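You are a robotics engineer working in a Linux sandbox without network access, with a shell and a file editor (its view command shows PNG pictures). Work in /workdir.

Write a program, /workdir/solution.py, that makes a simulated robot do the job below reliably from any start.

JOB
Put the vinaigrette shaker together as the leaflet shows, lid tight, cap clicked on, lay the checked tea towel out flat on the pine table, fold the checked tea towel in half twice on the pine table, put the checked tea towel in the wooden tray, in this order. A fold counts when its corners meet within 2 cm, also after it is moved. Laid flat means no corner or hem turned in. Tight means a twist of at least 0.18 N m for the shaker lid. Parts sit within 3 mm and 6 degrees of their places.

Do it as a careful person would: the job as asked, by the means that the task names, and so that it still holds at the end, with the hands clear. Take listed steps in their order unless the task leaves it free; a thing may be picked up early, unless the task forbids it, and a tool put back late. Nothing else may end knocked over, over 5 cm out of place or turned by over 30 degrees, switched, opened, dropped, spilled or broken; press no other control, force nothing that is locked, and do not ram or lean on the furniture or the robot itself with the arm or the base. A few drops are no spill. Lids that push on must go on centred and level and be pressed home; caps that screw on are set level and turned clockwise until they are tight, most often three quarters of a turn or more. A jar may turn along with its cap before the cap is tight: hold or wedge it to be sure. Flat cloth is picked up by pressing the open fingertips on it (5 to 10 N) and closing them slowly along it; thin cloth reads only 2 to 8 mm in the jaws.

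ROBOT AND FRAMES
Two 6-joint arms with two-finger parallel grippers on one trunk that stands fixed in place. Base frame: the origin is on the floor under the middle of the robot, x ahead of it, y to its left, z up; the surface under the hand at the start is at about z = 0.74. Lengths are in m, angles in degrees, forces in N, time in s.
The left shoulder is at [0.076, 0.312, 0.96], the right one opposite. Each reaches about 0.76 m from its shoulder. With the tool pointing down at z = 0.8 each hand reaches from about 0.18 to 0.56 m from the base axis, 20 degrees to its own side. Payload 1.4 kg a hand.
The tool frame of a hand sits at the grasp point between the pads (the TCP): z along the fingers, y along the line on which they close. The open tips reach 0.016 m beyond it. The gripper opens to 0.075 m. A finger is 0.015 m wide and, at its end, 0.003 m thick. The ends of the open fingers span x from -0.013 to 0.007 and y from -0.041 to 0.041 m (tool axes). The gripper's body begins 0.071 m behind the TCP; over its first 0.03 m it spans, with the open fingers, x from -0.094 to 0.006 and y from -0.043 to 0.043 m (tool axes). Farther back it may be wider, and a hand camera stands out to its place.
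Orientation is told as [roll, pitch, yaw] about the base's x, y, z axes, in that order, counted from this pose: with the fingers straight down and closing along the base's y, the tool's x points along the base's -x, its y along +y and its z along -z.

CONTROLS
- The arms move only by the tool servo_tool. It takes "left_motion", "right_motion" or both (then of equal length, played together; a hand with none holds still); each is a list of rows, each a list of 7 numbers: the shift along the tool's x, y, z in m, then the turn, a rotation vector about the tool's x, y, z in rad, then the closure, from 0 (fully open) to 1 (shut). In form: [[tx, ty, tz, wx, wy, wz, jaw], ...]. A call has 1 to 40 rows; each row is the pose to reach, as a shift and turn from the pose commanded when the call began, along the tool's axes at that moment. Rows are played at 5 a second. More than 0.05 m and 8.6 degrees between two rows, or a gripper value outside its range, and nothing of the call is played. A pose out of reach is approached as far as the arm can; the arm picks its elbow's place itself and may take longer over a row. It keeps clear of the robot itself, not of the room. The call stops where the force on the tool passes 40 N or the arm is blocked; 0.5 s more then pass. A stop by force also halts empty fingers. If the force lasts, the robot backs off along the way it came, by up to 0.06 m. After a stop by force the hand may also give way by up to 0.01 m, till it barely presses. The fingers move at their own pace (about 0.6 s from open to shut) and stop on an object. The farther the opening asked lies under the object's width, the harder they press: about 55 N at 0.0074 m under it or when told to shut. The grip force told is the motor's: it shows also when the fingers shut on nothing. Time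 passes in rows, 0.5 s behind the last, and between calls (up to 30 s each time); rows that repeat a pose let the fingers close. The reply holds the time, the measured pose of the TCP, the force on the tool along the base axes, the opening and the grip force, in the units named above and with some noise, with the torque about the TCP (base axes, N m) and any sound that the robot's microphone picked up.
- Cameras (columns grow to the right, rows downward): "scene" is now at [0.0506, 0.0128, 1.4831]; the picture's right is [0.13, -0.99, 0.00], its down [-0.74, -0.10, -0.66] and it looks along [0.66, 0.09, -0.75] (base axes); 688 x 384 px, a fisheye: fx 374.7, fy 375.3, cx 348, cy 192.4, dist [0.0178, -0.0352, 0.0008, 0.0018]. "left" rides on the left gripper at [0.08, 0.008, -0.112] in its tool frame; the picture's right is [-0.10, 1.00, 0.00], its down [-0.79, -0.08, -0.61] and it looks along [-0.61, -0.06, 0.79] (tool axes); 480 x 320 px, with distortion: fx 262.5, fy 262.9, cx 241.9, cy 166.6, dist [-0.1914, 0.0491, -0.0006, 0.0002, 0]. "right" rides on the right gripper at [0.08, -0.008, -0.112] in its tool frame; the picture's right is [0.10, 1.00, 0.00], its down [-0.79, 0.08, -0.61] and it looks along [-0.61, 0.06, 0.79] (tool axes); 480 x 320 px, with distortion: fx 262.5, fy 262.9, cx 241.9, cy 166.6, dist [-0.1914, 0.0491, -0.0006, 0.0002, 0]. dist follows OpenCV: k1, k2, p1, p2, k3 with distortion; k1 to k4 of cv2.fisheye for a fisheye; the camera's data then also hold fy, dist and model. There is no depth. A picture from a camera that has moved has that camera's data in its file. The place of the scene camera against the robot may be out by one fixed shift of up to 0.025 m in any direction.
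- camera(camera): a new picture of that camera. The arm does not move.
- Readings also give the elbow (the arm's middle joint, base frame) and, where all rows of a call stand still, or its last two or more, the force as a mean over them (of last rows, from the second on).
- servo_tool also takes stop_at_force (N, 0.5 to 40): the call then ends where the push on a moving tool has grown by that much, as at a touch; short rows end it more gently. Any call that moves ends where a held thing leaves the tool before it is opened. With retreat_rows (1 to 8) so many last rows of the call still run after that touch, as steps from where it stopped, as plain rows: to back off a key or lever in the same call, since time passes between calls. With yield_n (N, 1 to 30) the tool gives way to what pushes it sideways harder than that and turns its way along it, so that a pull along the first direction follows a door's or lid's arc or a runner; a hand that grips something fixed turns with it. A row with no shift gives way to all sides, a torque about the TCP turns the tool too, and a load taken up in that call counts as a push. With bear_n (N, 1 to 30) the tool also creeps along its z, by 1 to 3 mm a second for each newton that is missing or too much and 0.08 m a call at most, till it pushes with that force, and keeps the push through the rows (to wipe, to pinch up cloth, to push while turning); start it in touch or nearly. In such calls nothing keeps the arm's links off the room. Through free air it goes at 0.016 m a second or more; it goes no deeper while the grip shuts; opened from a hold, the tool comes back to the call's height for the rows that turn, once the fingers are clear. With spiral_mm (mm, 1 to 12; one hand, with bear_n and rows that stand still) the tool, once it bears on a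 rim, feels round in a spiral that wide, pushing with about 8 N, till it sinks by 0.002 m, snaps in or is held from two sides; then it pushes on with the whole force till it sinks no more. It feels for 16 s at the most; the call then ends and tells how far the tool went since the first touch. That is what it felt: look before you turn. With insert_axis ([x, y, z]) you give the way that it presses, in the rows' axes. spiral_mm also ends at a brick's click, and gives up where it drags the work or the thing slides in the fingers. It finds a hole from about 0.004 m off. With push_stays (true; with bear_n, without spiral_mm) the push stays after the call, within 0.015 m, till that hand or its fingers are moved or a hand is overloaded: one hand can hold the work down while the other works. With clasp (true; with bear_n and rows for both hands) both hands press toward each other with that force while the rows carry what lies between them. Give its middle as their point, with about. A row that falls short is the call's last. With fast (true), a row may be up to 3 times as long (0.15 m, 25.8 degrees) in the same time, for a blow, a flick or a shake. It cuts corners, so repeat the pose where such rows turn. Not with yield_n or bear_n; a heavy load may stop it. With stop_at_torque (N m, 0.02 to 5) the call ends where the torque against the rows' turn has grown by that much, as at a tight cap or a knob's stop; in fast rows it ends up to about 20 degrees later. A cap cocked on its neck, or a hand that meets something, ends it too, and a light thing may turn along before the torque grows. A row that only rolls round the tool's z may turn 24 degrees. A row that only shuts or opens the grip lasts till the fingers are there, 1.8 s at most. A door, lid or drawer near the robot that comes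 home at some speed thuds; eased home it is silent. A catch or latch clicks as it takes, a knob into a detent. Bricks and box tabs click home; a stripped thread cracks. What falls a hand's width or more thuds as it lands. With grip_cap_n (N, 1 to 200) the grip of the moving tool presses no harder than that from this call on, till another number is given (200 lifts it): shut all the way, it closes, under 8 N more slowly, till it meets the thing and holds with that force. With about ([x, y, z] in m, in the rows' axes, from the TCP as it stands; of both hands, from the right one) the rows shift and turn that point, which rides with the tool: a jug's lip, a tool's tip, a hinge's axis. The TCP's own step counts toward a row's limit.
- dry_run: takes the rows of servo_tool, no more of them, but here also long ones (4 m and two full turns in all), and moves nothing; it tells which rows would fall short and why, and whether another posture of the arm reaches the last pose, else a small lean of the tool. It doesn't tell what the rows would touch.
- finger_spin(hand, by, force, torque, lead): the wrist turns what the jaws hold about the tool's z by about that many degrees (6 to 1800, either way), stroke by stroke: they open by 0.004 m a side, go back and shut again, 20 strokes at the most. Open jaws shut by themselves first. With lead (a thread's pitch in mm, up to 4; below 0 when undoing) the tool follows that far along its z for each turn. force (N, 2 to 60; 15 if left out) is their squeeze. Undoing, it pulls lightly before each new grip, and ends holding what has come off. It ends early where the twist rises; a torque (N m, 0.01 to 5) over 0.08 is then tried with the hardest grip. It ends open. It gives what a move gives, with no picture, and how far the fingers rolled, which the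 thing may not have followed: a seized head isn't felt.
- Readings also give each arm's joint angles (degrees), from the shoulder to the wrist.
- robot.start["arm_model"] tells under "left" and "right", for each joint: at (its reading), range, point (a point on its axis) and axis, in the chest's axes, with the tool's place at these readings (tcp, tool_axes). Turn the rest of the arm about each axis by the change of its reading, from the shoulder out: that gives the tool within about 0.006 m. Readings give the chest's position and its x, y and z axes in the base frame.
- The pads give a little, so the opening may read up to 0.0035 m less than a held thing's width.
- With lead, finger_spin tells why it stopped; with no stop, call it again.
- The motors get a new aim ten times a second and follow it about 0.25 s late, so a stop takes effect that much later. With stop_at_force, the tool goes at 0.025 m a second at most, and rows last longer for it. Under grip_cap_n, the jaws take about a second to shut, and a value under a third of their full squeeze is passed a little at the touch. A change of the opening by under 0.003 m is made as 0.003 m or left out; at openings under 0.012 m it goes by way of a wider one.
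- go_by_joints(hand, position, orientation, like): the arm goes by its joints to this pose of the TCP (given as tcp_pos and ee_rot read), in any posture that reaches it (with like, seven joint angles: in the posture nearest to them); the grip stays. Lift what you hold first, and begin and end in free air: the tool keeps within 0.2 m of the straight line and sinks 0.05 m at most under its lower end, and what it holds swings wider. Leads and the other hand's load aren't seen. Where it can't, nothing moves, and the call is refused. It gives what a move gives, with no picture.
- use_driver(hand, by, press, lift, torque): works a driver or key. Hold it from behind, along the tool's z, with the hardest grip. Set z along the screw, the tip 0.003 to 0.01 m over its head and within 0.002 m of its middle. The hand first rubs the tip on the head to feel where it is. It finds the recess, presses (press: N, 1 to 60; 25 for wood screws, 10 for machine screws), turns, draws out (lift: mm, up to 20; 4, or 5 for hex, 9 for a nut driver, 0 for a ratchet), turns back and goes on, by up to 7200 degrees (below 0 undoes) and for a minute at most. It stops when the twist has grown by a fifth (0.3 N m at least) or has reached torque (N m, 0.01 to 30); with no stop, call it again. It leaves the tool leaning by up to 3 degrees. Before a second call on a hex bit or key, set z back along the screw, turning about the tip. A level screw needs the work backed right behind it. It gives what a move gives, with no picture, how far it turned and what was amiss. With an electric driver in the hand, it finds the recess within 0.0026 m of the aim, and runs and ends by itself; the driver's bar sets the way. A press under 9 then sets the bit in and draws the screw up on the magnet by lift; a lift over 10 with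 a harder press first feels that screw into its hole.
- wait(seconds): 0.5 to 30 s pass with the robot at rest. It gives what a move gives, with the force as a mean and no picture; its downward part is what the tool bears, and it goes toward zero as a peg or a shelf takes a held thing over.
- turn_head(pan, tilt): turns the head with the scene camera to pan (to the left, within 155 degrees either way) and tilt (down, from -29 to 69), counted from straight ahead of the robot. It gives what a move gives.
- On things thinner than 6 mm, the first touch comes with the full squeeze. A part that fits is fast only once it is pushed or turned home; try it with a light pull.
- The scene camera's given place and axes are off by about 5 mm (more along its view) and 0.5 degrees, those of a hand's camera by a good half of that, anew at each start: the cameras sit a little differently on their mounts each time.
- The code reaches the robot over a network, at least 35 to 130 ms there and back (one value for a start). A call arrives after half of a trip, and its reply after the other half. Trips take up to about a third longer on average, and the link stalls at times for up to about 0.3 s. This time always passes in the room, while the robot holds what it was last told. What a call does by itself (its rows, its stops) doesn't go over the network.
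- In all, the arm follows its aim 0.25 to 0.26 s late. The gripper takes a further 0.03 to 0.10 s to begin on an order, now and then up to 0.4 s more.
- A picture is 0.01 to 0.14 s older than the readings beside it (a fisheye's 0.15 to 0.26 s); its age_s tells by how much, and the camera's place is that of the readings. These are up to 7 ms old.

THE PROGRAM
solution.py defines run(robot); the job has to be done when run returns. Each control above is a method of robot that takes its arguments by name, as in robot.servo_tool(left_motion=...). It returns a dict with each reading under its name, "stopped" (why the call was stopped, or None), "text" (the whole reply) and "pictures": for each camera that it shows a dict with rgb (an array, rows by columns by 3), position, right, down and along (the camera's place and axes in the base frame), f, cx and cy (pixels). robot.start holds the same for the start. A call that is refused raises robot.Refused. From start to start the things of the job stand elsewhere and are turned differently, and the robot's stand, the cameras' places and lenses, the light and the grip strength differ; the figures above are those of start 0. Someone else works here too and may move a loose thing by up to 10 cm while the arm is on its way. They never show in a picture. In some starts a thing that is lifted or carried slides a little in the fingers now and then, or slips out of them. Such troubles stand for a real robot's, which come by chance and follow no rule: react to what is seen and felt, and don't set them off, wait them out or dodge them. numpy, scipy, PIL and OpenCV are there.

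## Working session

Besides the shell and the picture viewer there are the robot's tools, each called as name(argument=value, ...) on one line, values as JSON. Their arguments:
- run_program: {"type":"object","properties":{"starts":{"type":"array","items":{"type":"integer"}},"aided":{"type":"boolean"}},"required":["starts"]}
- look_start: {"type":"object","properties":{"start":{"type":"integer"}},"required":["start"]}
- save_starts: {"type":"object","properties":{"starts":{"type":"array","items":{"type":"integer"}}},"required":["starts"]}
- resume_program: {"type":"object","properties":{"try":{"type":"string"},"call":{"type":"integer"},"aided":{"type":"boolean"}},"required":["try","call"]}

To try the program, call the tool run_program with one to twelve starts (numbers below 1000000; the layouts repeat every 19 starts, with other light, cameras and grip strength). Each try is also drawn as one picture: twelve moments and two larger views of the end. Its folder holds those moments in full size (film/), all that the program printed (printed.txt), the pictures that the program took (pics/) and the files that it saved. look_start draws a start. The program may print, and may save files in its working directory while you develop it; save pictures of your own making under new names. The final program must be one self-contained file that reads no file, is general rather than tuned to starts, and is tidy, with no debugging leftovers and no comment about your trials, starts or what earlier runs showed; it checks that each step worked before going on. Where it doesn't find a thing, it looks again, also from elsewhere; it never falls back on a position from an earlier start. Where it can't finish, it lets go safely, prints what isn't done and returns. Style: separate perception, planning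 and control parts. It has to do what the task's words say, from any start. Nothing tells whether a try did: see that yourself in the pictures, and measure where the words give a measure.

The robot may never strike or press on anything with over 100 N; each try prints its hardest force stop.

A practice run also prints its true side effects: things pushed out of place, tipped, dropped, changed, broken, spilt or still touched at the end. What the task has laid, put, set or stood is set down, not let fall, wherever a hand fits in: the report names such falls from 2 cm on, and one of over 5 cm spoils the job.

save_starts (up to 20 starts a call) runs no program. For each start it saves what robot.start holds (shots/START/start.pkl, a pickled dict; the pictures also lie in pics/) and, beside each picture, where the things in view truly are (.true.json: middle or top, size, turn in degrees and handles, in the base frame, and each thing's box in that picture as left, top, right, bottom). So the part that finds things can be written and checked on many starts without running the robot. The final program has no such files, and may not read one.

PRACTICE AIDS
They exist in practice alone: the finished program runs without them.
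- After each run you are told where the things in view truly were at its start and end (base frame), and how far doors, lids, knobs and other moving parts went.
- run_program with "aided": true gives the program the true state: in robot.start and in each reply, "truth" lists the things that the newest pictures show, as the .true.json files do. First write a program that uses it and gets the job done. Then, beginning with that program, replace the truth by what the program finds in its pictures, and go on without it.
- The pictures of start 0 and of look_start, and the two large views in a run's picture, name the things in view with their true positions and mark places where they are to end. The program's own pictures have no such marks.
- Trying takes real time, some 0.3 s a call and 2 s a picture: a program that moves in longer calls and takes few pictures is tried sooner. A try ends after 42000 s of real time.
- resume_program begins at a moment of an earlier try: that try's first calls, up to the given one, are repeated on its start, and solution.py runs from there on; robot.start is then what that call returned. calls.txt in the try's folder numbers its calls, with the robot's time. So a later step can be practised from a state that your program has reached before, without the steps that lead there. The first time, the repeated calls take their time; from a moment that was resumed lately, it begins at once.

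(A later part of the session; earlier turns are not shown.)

View /workdir/view/a.png

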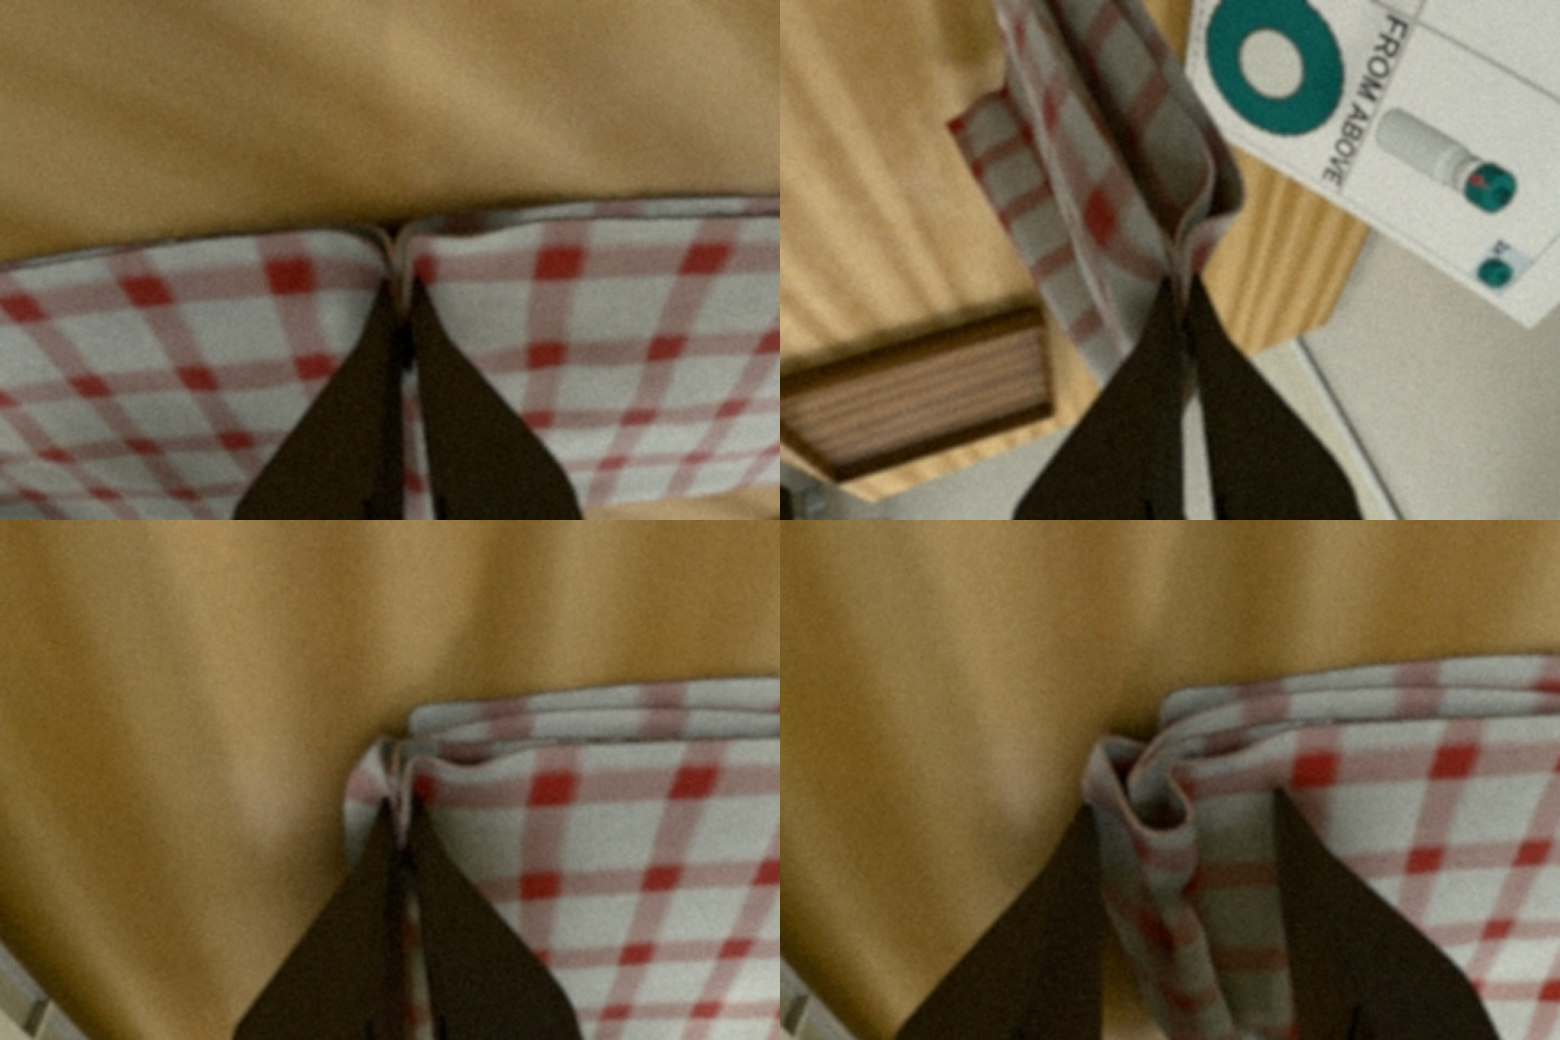

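```bash
cd /workdir/runs; for r in $(ls -d 0[5-7]*); do echo "== $r: $(tail -4 $r/solution.py | head -2 | tr '\n' ' ' | cut -c1-200)"; grep -h "c1-c0\|landed\|opened" $r/trace.txt | cut -c1-230 | tail -6; done 2>/dev/null | tail -150
```

```text
== 050_start62:     job=resume(robot); rig=job.rig; L,R=rig.arms     fold1(job,gap=0.042); fold2(job,0.01,0.01) 
[409] hang c1-c0 [25, 20, -1] c2-c3 [8, -5, -15] c3-c0 [338, -58, -14] max 353 open 0.1 top 1.048 [80, 79, 51, 66]
[411] laid c1-c0 [5, 9, 0] c2-c3 [4, -10, 3] c3-c0 [350, -42, 1] max 358 open 0.48 top 0.764
[416] fold1 c1-c0 [4, 9, 0] c2-c3 [4, -10, 3] c3-c0 [349, -41, 1] max 357 open 0.49 top 0.763
[441] hang c1-c0 [-49, 148, -37] c2-c3 [-23, 244, -145] c3-c0 [84, -21, 100] max 285 open 0.19 top 0.992 [48, 11, 3, 148]
[443] laid c1-c0 [-38, 137, 0] c2-c3 [87, 247, 11] c3-c0 [-30, -30, 0] max 262 open 0.31 top 0.782
[448] fold2 c1-c0 [-38, 137, 0] c2-c3 [87, 247, 11] c3-c0 [-30, -30, 0] max 262 open 0.31 top 0.783
== 051_start62:     job=resume(robot); rig=job.rig; L,R=rig.arms     fold2(job,0.01,0.01,depth=0.034) 
[445] hang c1-c0 [-87, 185, -45] c2-c3 [-103, 157, -128] c3-c0 [116, 35, 83] max 283 open 0.18 top 0.993 [55, 10, 10, 138]
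[447] laid c1-c0 [-43, 217, 5] c2-c3 [51, 211, 3] c3-c0 [25, 5, -1] max 229 open 0.3 top 0.795
[452] fold2 c1-c0 [-40, 217, 5] c2-c3 [51, 211, 3] c3-c0 [27, 5, 0] max 230 open 0.3 top 0.793
== 052_start62:     job=resume(robot); rig=job.rig; L,R=rig.arms     tests(job) 
== 053_start62:     job=resume(robot); rig=job.rig; L,R=rig.arms     tests(job) 
== 054_start62:     job=resume(robot); rig=job.rig; L,R=rig.arms     fold2(job) 
[443] hang c1-c0 [5, 5, 2] c2-c3 [8, 0, -26] c3-c0 [24, 18, 28] max 41 open 0.07 top 0.993 [58, 60, 60, 86]
[445] laid c1-c0 [5, 6, -2] c2-c3 [25, 5, 9] c3-c0 [-17, 11, 5] max 27 open 0.25 top 0.781
[450] fold2 c1-c0 [5, 6, -2] c2-c3 [24, 5, 11] c3-c0 [-17, 11, 4] max 27 open 0.26 top 0.78
== 055_start62:     job=resume(robot); rig=job.rig; L,R=rig.arms     fold2(job,force=21); side(job); shift(job,vec(0.39,-0.04,0)) 
[447] hang c1-c0 [-114, 153, -28] c2-c3 [-19, 211, -71] c3-c0 [30, -18, 43] max 235 open 0.15 top 0.988 [41, 13, 13, 84]
[449] laid c1-c0 [-80, 160, -4] c2-c3 [99, 215, 6] c3-c0 [-29, -11, -4] max 237 open 0.34 top 0.793
[454] fold2 c1-c0 [-81, 161, -3] c2-c3 [98, 215, 7] c3-c0 [-29, -11, -3] max 236 open 0.35 top 0.791
== 056_start62:     job=resume(robot); rig=job.rig; L,R=rig.arms     fold2(job,gap=0.055,force=12,rows=12,inset=0.02) 
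[455] hang c1-c0 [-124, 249, -55] c2-c3 [10, 179, -73] c3-c0 [5, 18, 21] max 284 open 0.13 top 0.99 [65, 10, 13, 86]
[457] laid c1-c0 [-61, 246, 1] c2-c3 [97, 176, 7] c3-c0 [-14, 21, -3] max 253 open 0.33 top 0.781
[462] fold2 c1-c0 [-63, 246, 0] c2-c3 [94, 176, 7] c3-c0 [-13, 21, -3] max 254 open 0.34 top 0.781
== 057_start62:     job=resume(robot); rig=job.rig; L,R=rig.arms     S=Sheet(job.survey(),-10); rig.travel(R,tips_at(S.at(0,-0.1),tool_axes(80)).raised(0.05),hold=0); [trial(job,R,S,*p) for p in ((0.004,0.02,0.055,12
== 058_start62:     job=resume(robot); rig=job.rig; L,R=rig.arms     fold2(job) 
[467] hang c1-c0 [-6, 199, -53] c2-c3 [47, 138, -78] c3-c0 [27, 9, 24] max 208 open 0.1 top 0.985 [58, 5, 4, 82]
[469] laid c1-c0 [-17, 199, 4] c2-c3 [96, 151, 4] c3-c0 [-11, 25, -2] max 200 open 0.28 top 0.783
[474] fold2 c1-c0 [-18, 199, 4] c2-c3 [98, 150, 5] c3-c0 [-11, 25, -3] max 200 open 0.31 top 0.783
== 059_start62:     job=resume(robot); rig=job.rig; L,R=rig.arms     fold2(job,bias=-0.0005) 
[462] hang c1-c0 [5, 16, -6] c2-c3 [8, 3, -25] c3-c0 [32, 21, 19] max 47 open 0.07 top 0.993 [72, 66, 66, 91]
[464] laid c1-c0 [-2, 15, -4] c2-c3 [17, 3, 13] c3-c0 [1, 16, 13] max 37 open 0.24 top 0.775
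== 060_start62:     job=resume(robot); rig=job.rig; L,R=rig.arms     fold2(job) 
[417] sheet [371, 251] c1-c0 [4, 9, 0] c2-c3 [4, -10, 3] c3-c0 [349, -41, 1] max 357 open 0.49 top 0.763
[452] hang c1-c0 [-65, 151, -59] c2-c3 [-38, 155, -64] c3-c0 [46, 7, 9] max 194 open 0.12 top 0.98 [60, 1, 5, 69]
[454] laid c1-c0 [-12, 144, -1] c2-c3 [44, 163, 8] c3-c0 [12, 3, -1] max 175 open 0.27 top 0.782
[460] fold2 c1-c0 [-14, 145, 0] c2-c3 [45, 163, 9] c3-c0 [9, 4, 0] max 176 open 0.28 top 0.781
== 061_start62:     job=resume(robot); rig=job.rig; L,R=rig.arms     fold2(job,bias=-0.004,force=18,pitch=(0,32)) 
[417] sheet [371, 251] c1-c0 [4, 9, 0] c2-c3 [4, -10, 3] c3-c0 [349, -41, 1] max 357 open 0.49 top 0.763
[455] hang c1-c0 [5, 6, 2] c2-c3 [-2, 5, -27] c3-c0 [39, 4, 27] max 48 open 0.06 top 0.985 [53, 55, 53, 80]
[457] laid c1-c0 [6, 5, 0] c2-c3 [23, 3, 11] c3-c0 [-16, -4, 4] max 26 open 0.23 top 0.78
[463] fold2 c1-c0 [6, 5, 0] c2-c3 [24, 4, 12] c3-c0 [-15, -4, 4] max 27 open 0.26 top 0.78
== 062_start62:     job=resume(robot); rig=job.rig; L,R=rig.arms     zfold(job,-10,vec(0.29,-0.04,0),0,"fold2",[L,R],{L:40,R:0}) 
[417] sheet [371, 251] c1-c0 [4, 9, 0] c2-c3 [4, -10, 3] c3-c0 [349, -41, 1] max 357 open 0.49 top 0.763
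== 063_start62:     job=resume(robot); rig=job.rig; L,R=rig.arms     fold1(job,vec(0.425,-0.02,0),line2=172); zfold(job,-10,vec(0.29,-0.02,0),0,"fold2",{L:(0,0),R:(25,32)},{L:0,R:40}) 
[420] hang c1-c0 [37, -4, -1] c2-c3 [26, 14, 9] c3-c0 [338, -58, -24] max 367 open 0.09 top 1.045 [65, 64, 50, 41]
[422] laid c1-c0 [27, 26, -3] c2-c3 [20, 10, -4] c3-c0 [355, -25, 1] max 375 open 0.49 top 0.775
[428] fold1 c1-c0 [29, 24, -2] c2-c3 [20, 11, -3] c3-c0 [354, -27, 1] max 374 open 0.51 top 0.774
[429] sheet [381, 256] c1-c0 [29, 24, -2] c2-c3 [20, 11, -3] c3-c0 [354, -27, 1] max 374 open 0.51 top 0.774
[472] landed c1-c0 [-93, 250, 18] c2-c3 [68, 246, 7] c3-c0 [-90, 62, -13] max 309 open 0.29 top 0.781 moved [[1, -2, 1], [0, 0, 0], [1, 5, -7]] [[0, -2, 7], [1, 0, 13]]
[479] fold2 c1-c0 [-104, 276, 9] c2-c3 [84, 241, 4] c3-c0 [-100, 69, -9] max 310 open 0.32 top 0.781
== 064_start62:     job=resume(robot); rig=job.rig; L,R=rig.arms     drag1(job) 
[464] sheet [189, 251] -3.17 [385, -41, 740] c1-c0 [6, 5, 0] c2-c3 [24, 4, 12] c3-c0 [-15, -4, 4] max 27 top 0.78
[485] turned c1-c0 [-7, 6, 0] c2-c3 [-6, 26, 9] c3-c0 [4, -17, 4] max 28 top 0.783
[491] in c1-c0 [-8, 4, 1] c2-c3 [-5, 28, 13] c3-c0 [1, -26, 4] max 31 top 0.776
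[497] stowed c1-c0 [-8, 4, 1] c2-c3 [-5, 27, 14] c3-c0 [1, -25, 3] max 31 top 0.776
== 065_start62:     job=resume(robot); rig=job.rig; L,R=rig.arms     fold1(job) 
[380] sheet [365, 502] c1-c0 [21, 482, -15] c2-c3 [29, 494, 0] c3-c0 [335, -11, -16] max 605 top 0.76
== 066_start62:     job=resume(robot); rig=job.rig; L,R=rig.arms     relay(job); fold1(job) 
[416] opened c1-c0 [11, 499, -1] c2-c3 [5, 448, 0] c3-c0 [353, 28, -1] max 596 top 0.765
[420] laid c1-c0 [11, 498, -2] c2-c3 [7, 451, 0] c3-c0 [351, 24, -2] max 595 top 0.765
[421] sheet [365, 503] c1-c0 [11, 498, -2] c2-c3 [7, 451, 0] c3-c0 [351, 24, -2] max 595 top 0.765
[468] landed c1-c0 [44, -9, 0] c2-c3 [5, -36, 34] c3-c0 [349, -5, -1] max 358 top 0.778 moved [[0, 0, 0], [0, 0, 0]] [[13, -12, 16], [3, 1, 14]]
[471] opened c1-c0 [42, -6, -4] c2-c3 [15, -27, 2] c3-c0 [353, 20, -4] max 368 top 0.757
[475] fold1 c1-c0 [42, -6, -4] c2-c3 [17, -27, 0] c3-c0 [352, 20, -3] max 369 top 0.758
== 067_start62:     job=resume(robot); rig=job.rig; L,R=rig.arms     job.survey(); c=C(); rub(job,L,c[2]+vec(-0.015,-0.015,0),at_height(c[3]-c[2],0),0,2); c=C(); trace(*gaps(),level=0); job.withdraw(); job.survey(); 
[493] c1-c0 [40, -5, -2] c2-c3 [19, -24, -3] c3-c0 [335, 41, -2] max 354 top 0.758
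[509] c1-c0 [44, -5, 0] c2-c3 [19, -24, -3] c3-c0 [348, 51, 1] max 368 top 0.756
[512] r1 c1-c0 [44, -5, 0] c2-c3 [19, -24, -3] c3-c0 [348, 51, 1] max 368 top 0.756
[528] r2 c1-c0 [44, -8, 0] c2-c3 [19, -24, -3] c3-c0 [348, 40, 1] max 367 top 0.756
== 068_start62:     job=resume(robot); rig=job.rig; L,R=rig.arms     S=Sheet(job.survey(),0); rub(job,R,S.at(0.1,0),vec(0.045,0,0),30,4,gap=0.05); away(job,"moved"); fold2(job) 
[432] moved c1-c0 [4, 9, 0] c2-c3 [4, -10, 2] c3-c0 [350, -28, 0] max 356 top 0.762
[433] sheet [367, 251] c1-c0 [4, 9, 0] c2-c3 [4, -10, 2] c3-c0 [350, -28, 0] max 356 top 0.762
[465] landed c1-c0 [-156, 164, 17] c2-c3 [4, -8, -1] c3-c0 [9, -5, -2] max 246 top 0.77 moved [[-3, -8, -6], [-2, -10, -3]] [[2, 0, 12], [0, 0, 15]]
== 069_start62:     job=resume(robot); rig=job.rig; L,R=rig.arms     S=Sheet(job.survey(),0); rub(job,R,S.at(0.1,0),vec(0.025,0,0),30,4,gap=0.05); away(job,"moved"); hold2(job); job.spread=unplain(pickle.loads(LOG["s
[433] moved c1-c0 [4, 9, 0] c2-c3 [4, -10, 2] c3-c0 [350, -35, 0] max 357 top 0.762
== 070_start62:     job=resume(robot); rig=job.rig; L,R=rig.arms     hold2(job); job.spread=unplain(pickle.loads(LOG["states"]["held2"][1]))[2][2]; turn2(job,75,pitch=25) 
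[471] landed c1-c0 [-4, 13, -3] c2-c3 [5, -6, 0] c3-c0 [29, -8, -1] max 47 top 0.774 moved [[25, 3, 0], [28, 1, 1]] tips [-5, 14, 13] {0: [14, -20, -6], 1: [10, -7, -9], 2: [48, -34, -7], 3: [43, -28, -7]}
[473] opened [[-9, 6, 7], [-2, 16, 22], [-1, -5, 1], [-2, -6, 1]]
[478] fold2 c1-c0 [11, 17, 2] c2-c3 [5, -4, -1] c3-c0 [53, -20, -18] max 66 top 0.779
== 071_start62:     job=resume(robot); rig=job.rig; L,R=rig.arms     hold3(job); turn3(job) 
== 072_start62:     job=resume(robot); rig=job.rig; L,R=rig.arms     hold3(job,pitch=14); turn3(job,depth=0.042,gap=0.04) 
[471] landed c1-c0 [2, 6, -16] c2-c3 [3, -8, 2] c3-c0 [31, -11, -29] max 47 top 0.779 moved [[-2, 0, 3], [0, -3, 3]] tips [6, 1, 16] {0: [0, -13, 21], 1: [2, -7, 5], 2: [34, -32, -6], 3: [31, -24, -8]}
[471] checkpoint landed
[474] opened [[15, 1, 3], [5, -4, -8], [1, -2, -4], [1, -2, -2]]
[479] fold2 c1-c0 [-25, 16, -1] c2-c3 [1, -7, 0] c3-c0 [-4, 0, -8] max 33 top 0.774
== 073_start62:     job=resume(robot); rig=job.rig; L,R=rig.arms     free3(job,0.03,0.06,-0.008) 
[474] opened [[2, 6, 2], [6, -2, -5], [1, -2, -4], [1, -2, -2]]
== 074_start62:     job=resume(robot); rig=job.rig; L,R=rig.arms     free3(job,0.025,0.055,-0.008) 
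[474] opened [[-2, 7, 1], [6, -2, -5], [1, -2, -4], [1, -1, -2]]
[481] fold2 c1-c0 [-25, 15, 1] c2-c3 [2, -7, -1] c3-c0 [-5, -1, -6] max 33 top 0.774
== 075_start62:     job=resume(robot); rig=job.rig; L,R=rig.arms     job.fold_first(sheet(job)); away(job,"fold1") 
[380] sheet [365, 502] -1.3 c1-c0 [21, 482, -15] c2-c3 [29, 494, 0] c3-c0 [335, -11, -16] max 605 605 open 0.95 top 0.76
[418] landed [[228, 110, 5], [287, 106, 28], [581, 92, 17], [573, 134, 15]] [([-1, -1, 1], {2: [22, 3, 4], 3: [14, 45, 2]}), ([2, 1, 2], {0: [-53, 18, -21], 1: [6, 14, 2]})]
[421] opened [[228, 110, 5], [273, 115, 3], [580, 119, 4], [573, 133, 16]] [([-1, 0, -1], {2: [21, 29, -8], 3: [14, 43, 4]}), ([2, 3, 1], {0: [-54, 16, -21], 1: [-9, 21, -23]})]
[425] fold1 c1-c0 [45, 5, -2] c2-c3 [7, -14, -12] c3-c0 [345, 23, 11] max 352 352 open 0.44 top 0.78
== 076_start62:     job=resume(robot); rig=job.rig; L,R=rig.arms     foldA(job,sheet(job)); away(job,"fold1") 
[380] sheet [365, 502] -1.3 c1-c0 [21, 482, -15] c2-c3 [29, 494, 0] c3-c0 [335, -11, -16] max 605 605 open 0.95 top 0.76
[421] landed [[445, -283, 39], [481, 192, 31], [593, 203, 1], [566, -290, 1]] [([15, -3, 6], {1: [1, 21, 8]}), ([2, -2, 1], {0: [-3, -25, 10]})]
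[424] opened [[432, -282, 17], [447, 204, 10], [593, 203, 1], [566, -290, 1]] [([15, -2, 7], {1: [-33, 32, -13]}), ([5, -2, 0], {0: [-19, -24, -11]})]
[428] fold1 c1-c0 [15, 486, -7] c2-c3 [27, 493, 0] c3-c0 [134, -8, -16] max 511 511 open 0.55 top 0.764
== 077_start62:     job=resume(robot); rig=job.rig; L,R=rig.arms     half2(job,sheet(job)); away(job,"fold1") 
[380] sheet [365, 502] -1.3 c1-c0 [21, 482, -15] c2-c3 [29, 494, 0] c3-c0 [335, -11, -16] max 605 605 open 0.95 top 0.76
[412] landed [[527, -281, 1], [506, 217, 3], [510, 224, 1], [545, -269, 1]] [([-10, 6, -4], {}), ([10, 1, 1], {})]
[412] c1-c0 [-21, 498, 2] c2-c3 [-35, 493, 0] c3-c0 [18, 12, 0] max 505 505 open 0.49 top 0.768
[415] opened [[527, -281, 1], [511, 214, 3], [516, 221, 1], [545, -269, 1]] [([-9, 6, -3], {}), ([5, 0, 1], {})]
[419] fold1 c1-c0 [-16, 495, 2] c2-c3 [-30, 490, 0] c3-c0 [18, 12, 0] max 502 502 open 0.49 top 0.766
== 078_start62:     job=resume(robot); rig=job.rig; L,R=rig.arms     half3(job,sheet(job)); away(job,"fold2") 
[420] sheet [184, 507] 4 c1-c0 [-16, 495, 2] c2-c3 [-30, 490, 0] c3-c0 [18, 12, 0] max 502 502 open 0.49 top 0.766
[436] landed [[456, 95, 6], [475, 97, 1], [488, 110, 2], [462, 45, 9]] [([14, 8, -1], {})]
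[436] c1-c0 [19, 2, -5] c2-c3 [26, 65, -7] c3-c0 [6, -50, 3] max 70 70 open 0.24 top 0.777
[438] opened [[456, 96, 6], [475, 97, 1], [488, 111, 1], [462, 45, 9]] [([1, 9, -7], {})]
[442] fold2 c1-c0 [19, 1, -5] c2-c3 [26, 66, -8] c3-c0 [6, -51, 3] max 71 71 open 0.25 top 0.771
== 079_start62:     job=resume(robot); rig=job.rig; L,R=rig.arms     lay1(job,*cross1(job,sheet(job)),psi=-15); away(job,'fold1') 
[380] sheet [365, 502] -1.3 c1-c0 [21, 482, -15] c2-c3 [29, 494, 0] c3-c0 [335, -11, -16] max 605 605 open 0.95 top 0.76
[421] landed [[195, -138, 5], [285, -67, 1], [517, -224, 6], [537, -218, 1]] [([-2, 3, -4], {}), ([9, -4, 3], {})]
[421] c1-c0 [90, 71, -4] c2-c3 [-20, -6, 5] c3-c0 [342, -80, -4] max 351 351 open 0.48 top 0.765
[424] opened [[195, -140, 5], [285, -66, 1], [516, -224, 6], [536, -218, 1]] [([-4, -6, 2], {}), ([11, -1, 4], {})]
[428] fold1 c1-c0 [89, 74, -4] c2-c3 [-20, -6, 6] c3-c0 [341, -78, -4] max 350 350 open 0.49 top 0.769
```

```bash
cd /workdir; ls shots | head -50; ls runs | grep -c . ; ls runs | grep '^030'; cat dev/env.py; cat dev/fake.py; cat dev/x14.py | head -60; cat dev/src/50_job.py; cat dev/build.py
```

```text
0
1
10
11
12
13
14
15
16
17
18
2
3
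4
5
6
7
8
9
146
030_start57
030_start58
030_start59
030_start60
030_start61
030_start62
030_start63
030_start66
030_start67
030_start73
import sys; sys.path.insert(0,'/workdir/dev')
import build, mont, glob, json
open('/tmp/sol_dev.py','w').write(build.source(True)); sys.path.insert(0,'/tmp')
from sol_dev import *
import sol_dev
def show(ims,cols=2,scale=1.0,out='/workdir/view/a.png'): mont.mont([np.ascontiguousarray(i) for i in ims],out,cols,scale)
"""A kinematic stand-in that replays one scene picture, to catch plain errors in motion code."""
from env import *
class FakeRig(Rig):
    def __init__(s,run,cp='cal'):
        s.L=load_log(run); st=unplain(pickle.loads(s.L['states'][cp][1])); s.arms,s.scene_error,s.extra=st; s.left,s.right=s.arms; s.sounds=[]; s.rows=0; sol_dev.RIG[0]=s; s.views=[]; s.room=None; s.worst=1
    def _servo(s,arms,motions,options):
        s.rows+=len(next(iter(motions.values())))
        for a in arms: a.q=a.goal.copy(); a.opening=max(a.gap,0.002); a.force=-a.load*1.2
        return False
    def play(s,tracks,**o):
        if s.room:
            for a,steps in tracks.items():
                for st in steps:
                    P=a.chain.true_pose(st.q,a.errors); c=s.room.distance(P.to_base(gripper_points(st.gap)))
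                    if c<0.008: print('  close',a.name,P.p,round(c,3))
        return Rig.play(s,tracks,**o)
    def look(s,arm=None): return s.view
def guard_play(s,tracks,**o):
    n=len(next(iter(tracks.values()))); g=[arm_gap(s.arms,{a:a.chain.true_pose(tracks[a][k].q,a.errors) for a in tracks}) for k in range(n)]; b=[body_gap(a,st.q) for a in tracks for st in tracks[a]]
    if min(g)<0.028 or min(b)<0.003: print('  guard',round(min(g),3),np.argmin(g),n,round(min(b),3),[tracks[a][-1] and a.chain.forward(tracks[a][-1].q).p for a in tracks])
    return _play(s,tracks,**o)
_play=FakeRig.play; FakeRig.play=guard_play
def shaker_first(robot):
    rig=Rig(robot); layout,views=calibrate(rig); job=ShakerJob(rig,layout,views)
    checkpoint('cal',rig,(layout,job.parts))
    for k,(name,step) in enumerate(job.steps()):
        for tries in range(3):
            try: step(); break
            except Trouble as t:
                trace('TROUBLE',name,t,level=0); job.free_hands()
        else: break
    park(rig); rig.look(); trace(truths()); checkpoint('done',rig,(layout,job.parts))
    return rig,layout,job.parts
def gaps():
    c=np.array(TRUTH['checked tea towel']['own_corners']); return 'sides',(norm(c-np.roll(c,-1,0))*1000).round(0),'diag',(norm(c[:2]-c[2:])*1000).round(0)
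def box(job):
    cloth=job.survey(); (cx,cy),(w,h),a=cv2.minAreaRect(cloth.contour.astype(np.float32))
    if w<h: w,h,a=h,w,a+90
    return Slab(vec(cx,cy),wrap(a-90,180)+90,(w,h))
def across(job,arm,point,yaw,inward,gap):
    for s in (0,0.006,0.012,0.018,0.024,0.03):
        pose=plan_pinch(arm,point+heading(inward)*s,[(0,yaw),(0,yaw+180)],job.room,gap)
        if pose: break
    trace('across',s); job.pinch(arm,pose,inward,gap)
def fold1(job):
    rig=job.rig; S=job.spread; cloth=job.survey(); trace('laid',towel_truth(),*gaps(),level=0); near={}; far={}
    for arm in rig.arms:
        for d,u in ((near,-1),(far,1)):
            g=Corner(S.at(u*S.size[0]/2,arm.side*S.size[1]/2),heading(S.yaw-arm.side*(90+45*u)))
            c=cloth.corner_near(g,0.07) or cloth.tip_toward(-g.inward); c.inward=g.inward
            d[arm]=c
    for arm in rig.arms:
        for d,facing in ((near,False),(far,True)):
            try: d[arm]=replace(job.find_corner(arm,d[arm],facing),inward=d[arm].inward)
            except Trouble as t: trace(t)
        job.pinch_corner(arm,far[arm],True)
    checkpoint('far',rig,(job.layout,job.parts,S,near,far,list(job.grips.values())))
    job.carry({arm:[(p,None) for p in arch(at_height(far[arm].tip+INSET*far[arm].inward,TABLE+0.015),at_height(near[arm].tip+INSET*near[arm].inward,TABLE+0.015))] for arm in rig.arms},pace=0.02)
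    rig.look(); trace(towel_truth(),[fingertips(a)-near[a].tip for a in rig.arms])
    job.release(*rig.arms); job.withdraw()
def fold2(job,variant):
    R=job.rig.right; B=box(job); trace('fold1',towel_truth(),*gaps(),B,level=0); checkpoint('fold1',job.rig,(job.layout,job.parts,job.spread)); l=B.size[0]/2
    if variant==0:
        across(job,R,B.at(-l+0.008,0),B.yaw-90,B.yaw,0.05)
        job.carry({R:[(p,None) for p in arch(B.at(-l+0.012,0,TABLE+0.02),B.at(l-0.012,0,TABLE+0.02))]},pace=0.02)
    else:
        across(job,R,B.at(0,0),B.yaw-90,B.yaw,0.06); way=laying(l)
        job.carry({R:[(B.at(0,0,way[0][1]+0.02),None),(B.at(0.17,0,way[0][1]+0.02),None)]},pace=0.018,hold=5); job.rig.look(); trace('hang',towel_truth())
        job.carry({R:[(B.at(0.17-d*1.2,0,z),None) for d,z in way[1:]]+[(B.at(-0.16,0,TABLE+0.012),None)]},pace=0.02)
    job.rig.look(); trace(towel_truth()); job.release(R); job.withdraw(R)
def stow(job,variant,end):
    """end: +1 the left end, -1 the right one"""
    R=job.rig.right; B=box(job); trace('fold2',towel_truth(),*gaps(),B,level=0); checkpoint('fold2',job.rig,(job.layout,job.parts,job.spread)); l=B.size[0]; T=job.layout.tray
    across(job,R,B.at(end*(l/2-0.01),0),B.yaw-90,B.yaw+90+90*end,0.055); way=laying(l)
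    d=1 if variant==0 else -1; stop=d*(l/2-0.012); start=-d*(0.135 if variant==0 else 0.2); top=way[0][1]+0.04; inward=T.yaw+90+90*d
    job.carry({R:[(B.at(end*l*0.1,0,TABLE+l*0.8),None),(B.at(-end*l*0.2,0,top),None),(T.at(start,0,top),inward)]},pace=0.018,hold=5); job.rig.look(); trace('hang',towel_truth())
    s=abs(stop-start)/l/1.04
    job.carry({R:[(T.at(start+d*a*s,0,z+0.008),None) for a,z in way[1:]]+[(T.at(stop,0,TABLE+0.018),None)]},pace=0.018)
    job.rig.look(); trace(towel_truth()); job.release(R,gap=0.035); job.withdraw(R); job.survey(); trace('stowed',towel_truth(),*gaps(),level=0)
def body(robot):
    rig,layout,parts=shaker_first(robot); job=TowelJob(rig,layout,parts.values()); job.parts=parts; L,R=rig.arms
    for tries in range(3):


# ======================================================================================
# The job
# ======================================================================================

def park(rig, *arms):
    rig.follow({arm: [parking(arm)] for arm in arms or rig.arms}, pace=0.04, gap=WIDEST)


def calibrate(rig):
    """Calibrates arms and cameras. Returns the table's layout and the views of the board."""
    park(rig)
    rig.call("turn_head", pan=0, tilt=58)
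    overview = rig.look()
    board, tray = find_board(overview), find_tray(overview)
    if board is None or tray is None:
        raise Trouble("the board or the tray is not to be seen")
    fit = Calibration(rig.arms, board, tray)
    fit.add(None, overview, fit.BOARD, fit.TRAY)
    tours = {rig.right: [(pose, fit.TRAY) for pose in tray_viewpoints(rig.right, tray)], rig.left: []}
    for arm, tour in tours.items():
        for pose, slab in tour + [(pose, fit.BOARD) for pose in board_viewpoints(arm, board)]:
            rig.follow({arm: [pose]}, hold=3)
            fit.add(arm, rig.look(arm), slab)
        park(rig, arm)
    fit.solve((40, 25, 12, 6), [fit.BOARD])
    fit.solve((16, 10, 6, 3, 3), [fit.BOARD, fit.TRAY])
    trace("calibrated", fit.x.round(1), [fit.support(arm) for arm in (None, *rig.arms)])  #DBG
    keep("fit", rig.arms, board, tray)  #DBG
    rig.scene_error = fit.scene_error(fit.x)
    for arm in rig.arms:
        arm.errors, arm.mount = fit.errors(arm, fit.x), fit.mount(arm, fit.x)
    for shot in fit.shots:
        shot.view.pose = fit.camera(shot.arm, shot.view, fit.x)
    layout = Layout(overview, fit.slab(fit.BOARD, fit.x), fit.slab(fit.TRAY, fit.x))
    return layout, [shot.view for shot in fit.shots if fit.BOARD in shot.cues]
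"""build.py final | build.py EXPERIMENT.py [try checkpoint]"""
import sys, glob, pickle, zlib, base64
def source(debug):
    s = ''.join(open(f).read() for f in sorted(glob.glob('/workdir/dev/src/*.py')))
    if debug: return s + open('/workdir/dev/dbg.py').read()
    return ''.join(l for l in s.splitlines(True) if '#DBG' not in l)
if __name__ == '__main__':
    if sys.argv[1] == 'final': s = source(False)
    else:
        s = source(True)
        if len(sys.argv) > 2:
            st = pickle.load(open(f'/workdir/runs/{sys.argv[2]}/log.pkl', 'rb'))['states'][sys.argv[3]]
            s += f'\nBLOB = {base64.b64encode(zlib.compress(pickle.dumps(st)))!r}\n'; print('resume', sys.argv[2], 'call', st[0])
        s += '\n' + open(sys.argv[1]).read() + '\ndef run(robot): debug_run(robot, body)\n'
    compile(s, 'solution.py', 'exec'); open('/workdir/solution.py', 'w').write(s)
```

```bash
cd /workdir/dev; python3 - <<'E'
from env import *
import glob, json
ims=[]
for s in range(19):
    d=pickle.load(open(f'/workdir/shots/{s}/start.pkl','rb')); p=d['pictures']['scene']; v=View(p,camera_pose(p))
    t=[x for x in json.load(open(glob.glob(f'/workdir/shots/{s}/pics/*scene.true.json')[0])) if 'towel' in x['name']] if True else None
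    t=t[0]; c=np.array(t['centre']); g=Grid((c[0]-0.2,c[0]+0.2),(c[1]-0.2,c[1]+0.2),0.00133)
    im=np.dstack([v.from_above(v.rgb[...,k].astype(np.float32),g,0.75) for k in range(3)]).astype(np.uint8).copy()
    for k,q in enumerate(t['own_corners']):
        u=g.cells(np.array(q)[None])[0]; cv2.circle(im,(int(u[1]),int(u[0])),3,(0,0,255),-1); cv2.putText(im,f"{k}:{round((q[2]-0.74)*1000)}",(int(u[1])+4,int(u[0])-4),0,0.4,(0,0,255),1)
    cv2.putText(im,f"{s} open {t['lies_open']} top {t['top_z']} at {c[0]:.2f},{c[1]:.2f}",(3,12),0,0.4,(0,0,0),1); ims.append(im)
show(ims,5,1.0)
E
```

```text
Traceback (most recent call last):
  File "<stdin>", line 6, in <module>
TypeError: string indices must be integers, not 'str'
```

View /workdir/view/a.png

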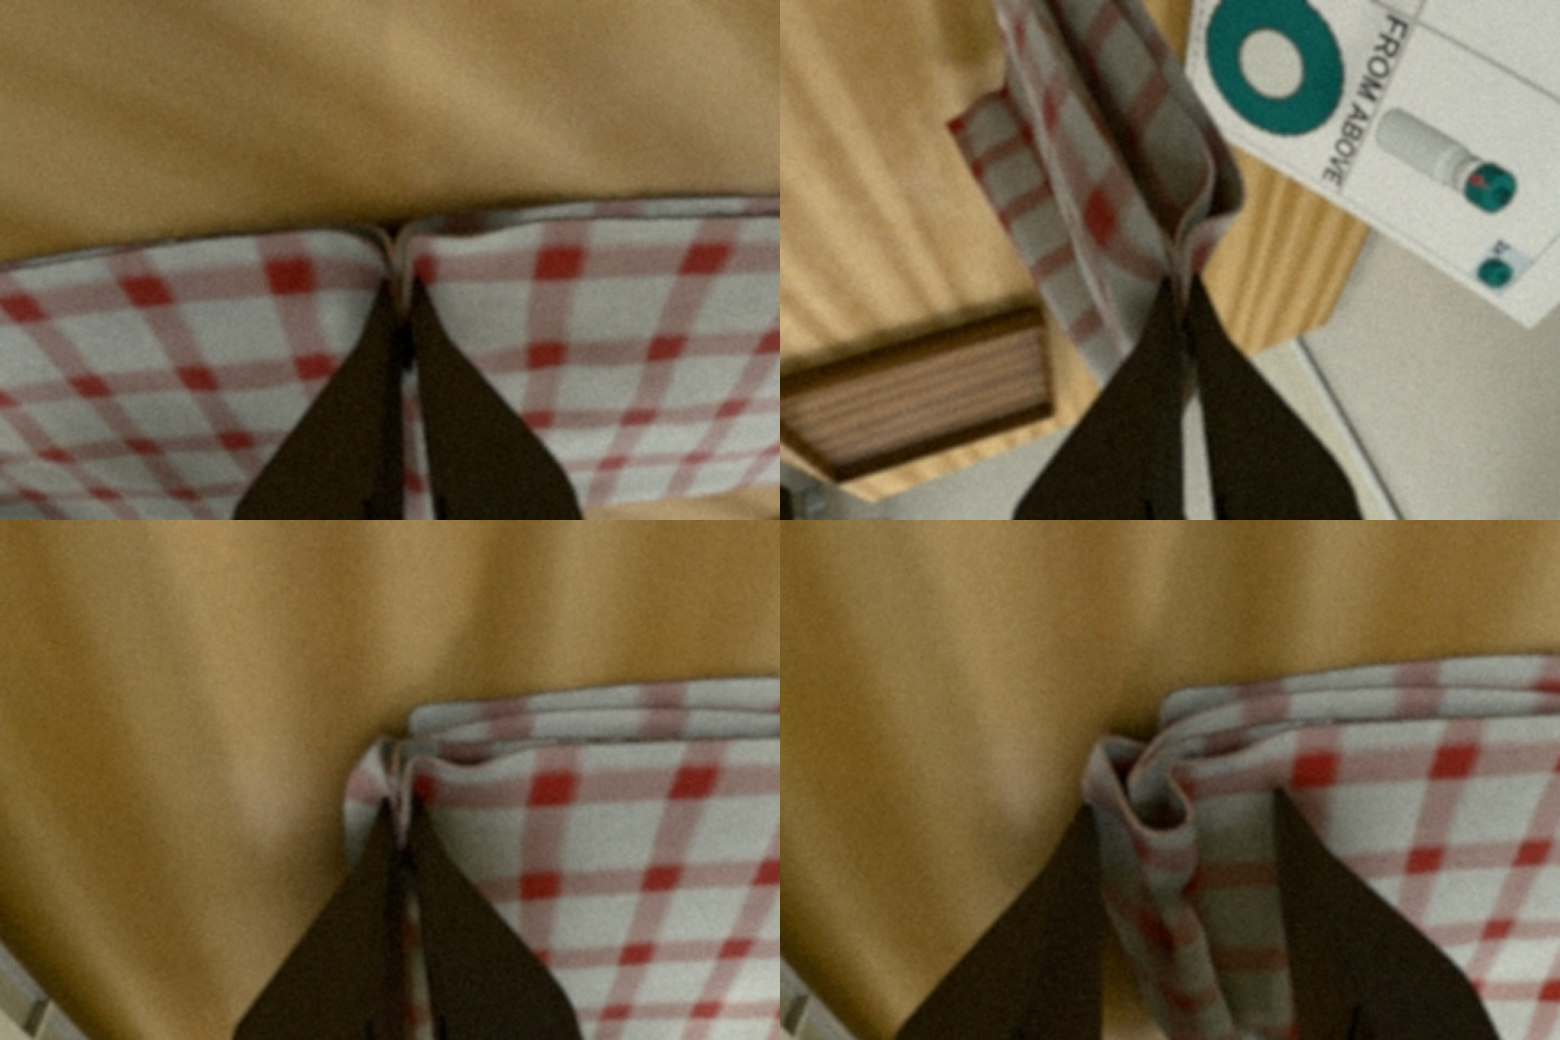

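```bash
cd /workdir/dev; head -c 1500 /workdir/shots/0/pics/*scene.true.json; python3 - <<'E'
from env import *
import glob, json
ims=[]
for s in range(19):
    d=pickle.load(open(f'/workdir/shots/{s}/start.pkl','rb')); p=d['pictures']['scene']; v=View(p,camera_pose(p))
    J=json.load(open(glob.glob(f'/workdir/shots/{s}/pics/*scene.true.json')[0])); J=[x for k in J if isinstance(J[k],list) for x in J[k] if isinstance(x,dict)]
    t=[x for x in J if 'towel' in x['name']][0]; c=np.array(t['centre']); g=Grid((c[0]-0.2,c[0]+0.2),(c[1]-0.2,c[1]+0.2),0.00133)
    im=np.dstack([v.from_above(v.rgb[...,k].astype(np.float32),g,0.75) for k in range(3)]).astype(np.uint8).copy()
    for k,q in enumerate(t['own_corners']):
        u=g.cells(np.array(q)[None])[0]; cv2.circle(im,(int(u[1]),int(u[0])),3,(0,0,255),-1); cv2.putText(im,f"{k}:{round((q[2]-0.74)*1000)}",(int(u[1])+4,int(u[0])-4),0,0.4,(0,0,255),1)
    cv2.putText(im,f"{s} open {t['lies_open']} top {t['top_z']} at {c[0]:.2f},{c[1]:.2f}",(3,12),0,0.4,(0,0,0),1); ims.append(im)
show(ims,5,1.0)
E
```

```text
{"time_s": 0.0, "things": [{"name": "vinaigrette shaker", "centre": [0.379, 0.209, 0.807], "size": [0.056, 0.056, 0.12], "yaw": 16.0, "tilt": 0, "foot_top_z": [0.747, 0.867], "box": [257, 258, 292, 307]}, {"name": "strainer insert", "centre": [0.478, 0.251, 0.754], "size": [0.049, 0.049, 0.014], "yaw": 120.0, "tilt": 22, "foot_top_z": [0.734, 0.773], "box": [261, 246, 282, 263]}, {"name": "shaker lid", "centre": [0.338, 0.304, 0.766], "size": [0.059, 0.059, 0.038], "yaw": -9.0, "tilt": 0, "foot_top_z": [0.747, 0.785], "box": [217, 288, 249, 319]}, {"name": "spout cap", "centre": [0.278, 0.161, 0.753], "size": [0.027, 0.027, 0.017], "yaw": -159.0, "tilt": 23, "foot_top_z": [0.738, 0.768], "box": [283, 333, 298, 348]}, {"name":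 "checked tea towel", "centre": [0.366, -0.056, 0.764], "corners": [[0.241, -0.029, 0.741], [0.28, -0.111, 0.742], [0.547, -0.044, 0.758], [0.552, 0.005, 0.744]], "top_z": 0.83, "own_corners": [[0.399, -0.111, 0.741], [0.241, -0.029, 0.741], [0.31, -0.112, 0.751], [0.552, -0.01, 0.741]], "lies_open": 0.16, "box": [368, 240, 436, 372]}, {"name": "pine table", "top": [0.535, -0.1, 0.74], "size": [1.29, 0.79], "yaw": -90.0}, {"name": "linen tray", "top": [0.347, -0.467, 0.745], "size": [0.223, 0.293], "yaw": -91.0}, {"name": "prep board", "centre": [0.355, 0.25, 0.743], "size": [0.17, 0.24, 0.007], "yaw": -92.0, "tilt": 0, "foot_top_z": [0.74, 0.747], "box": [203, 251, 309, 362]}, {"name": "wooden tray", "centre": [0.347, -0.467, 0.755], "size": [0.235, 0.30
```

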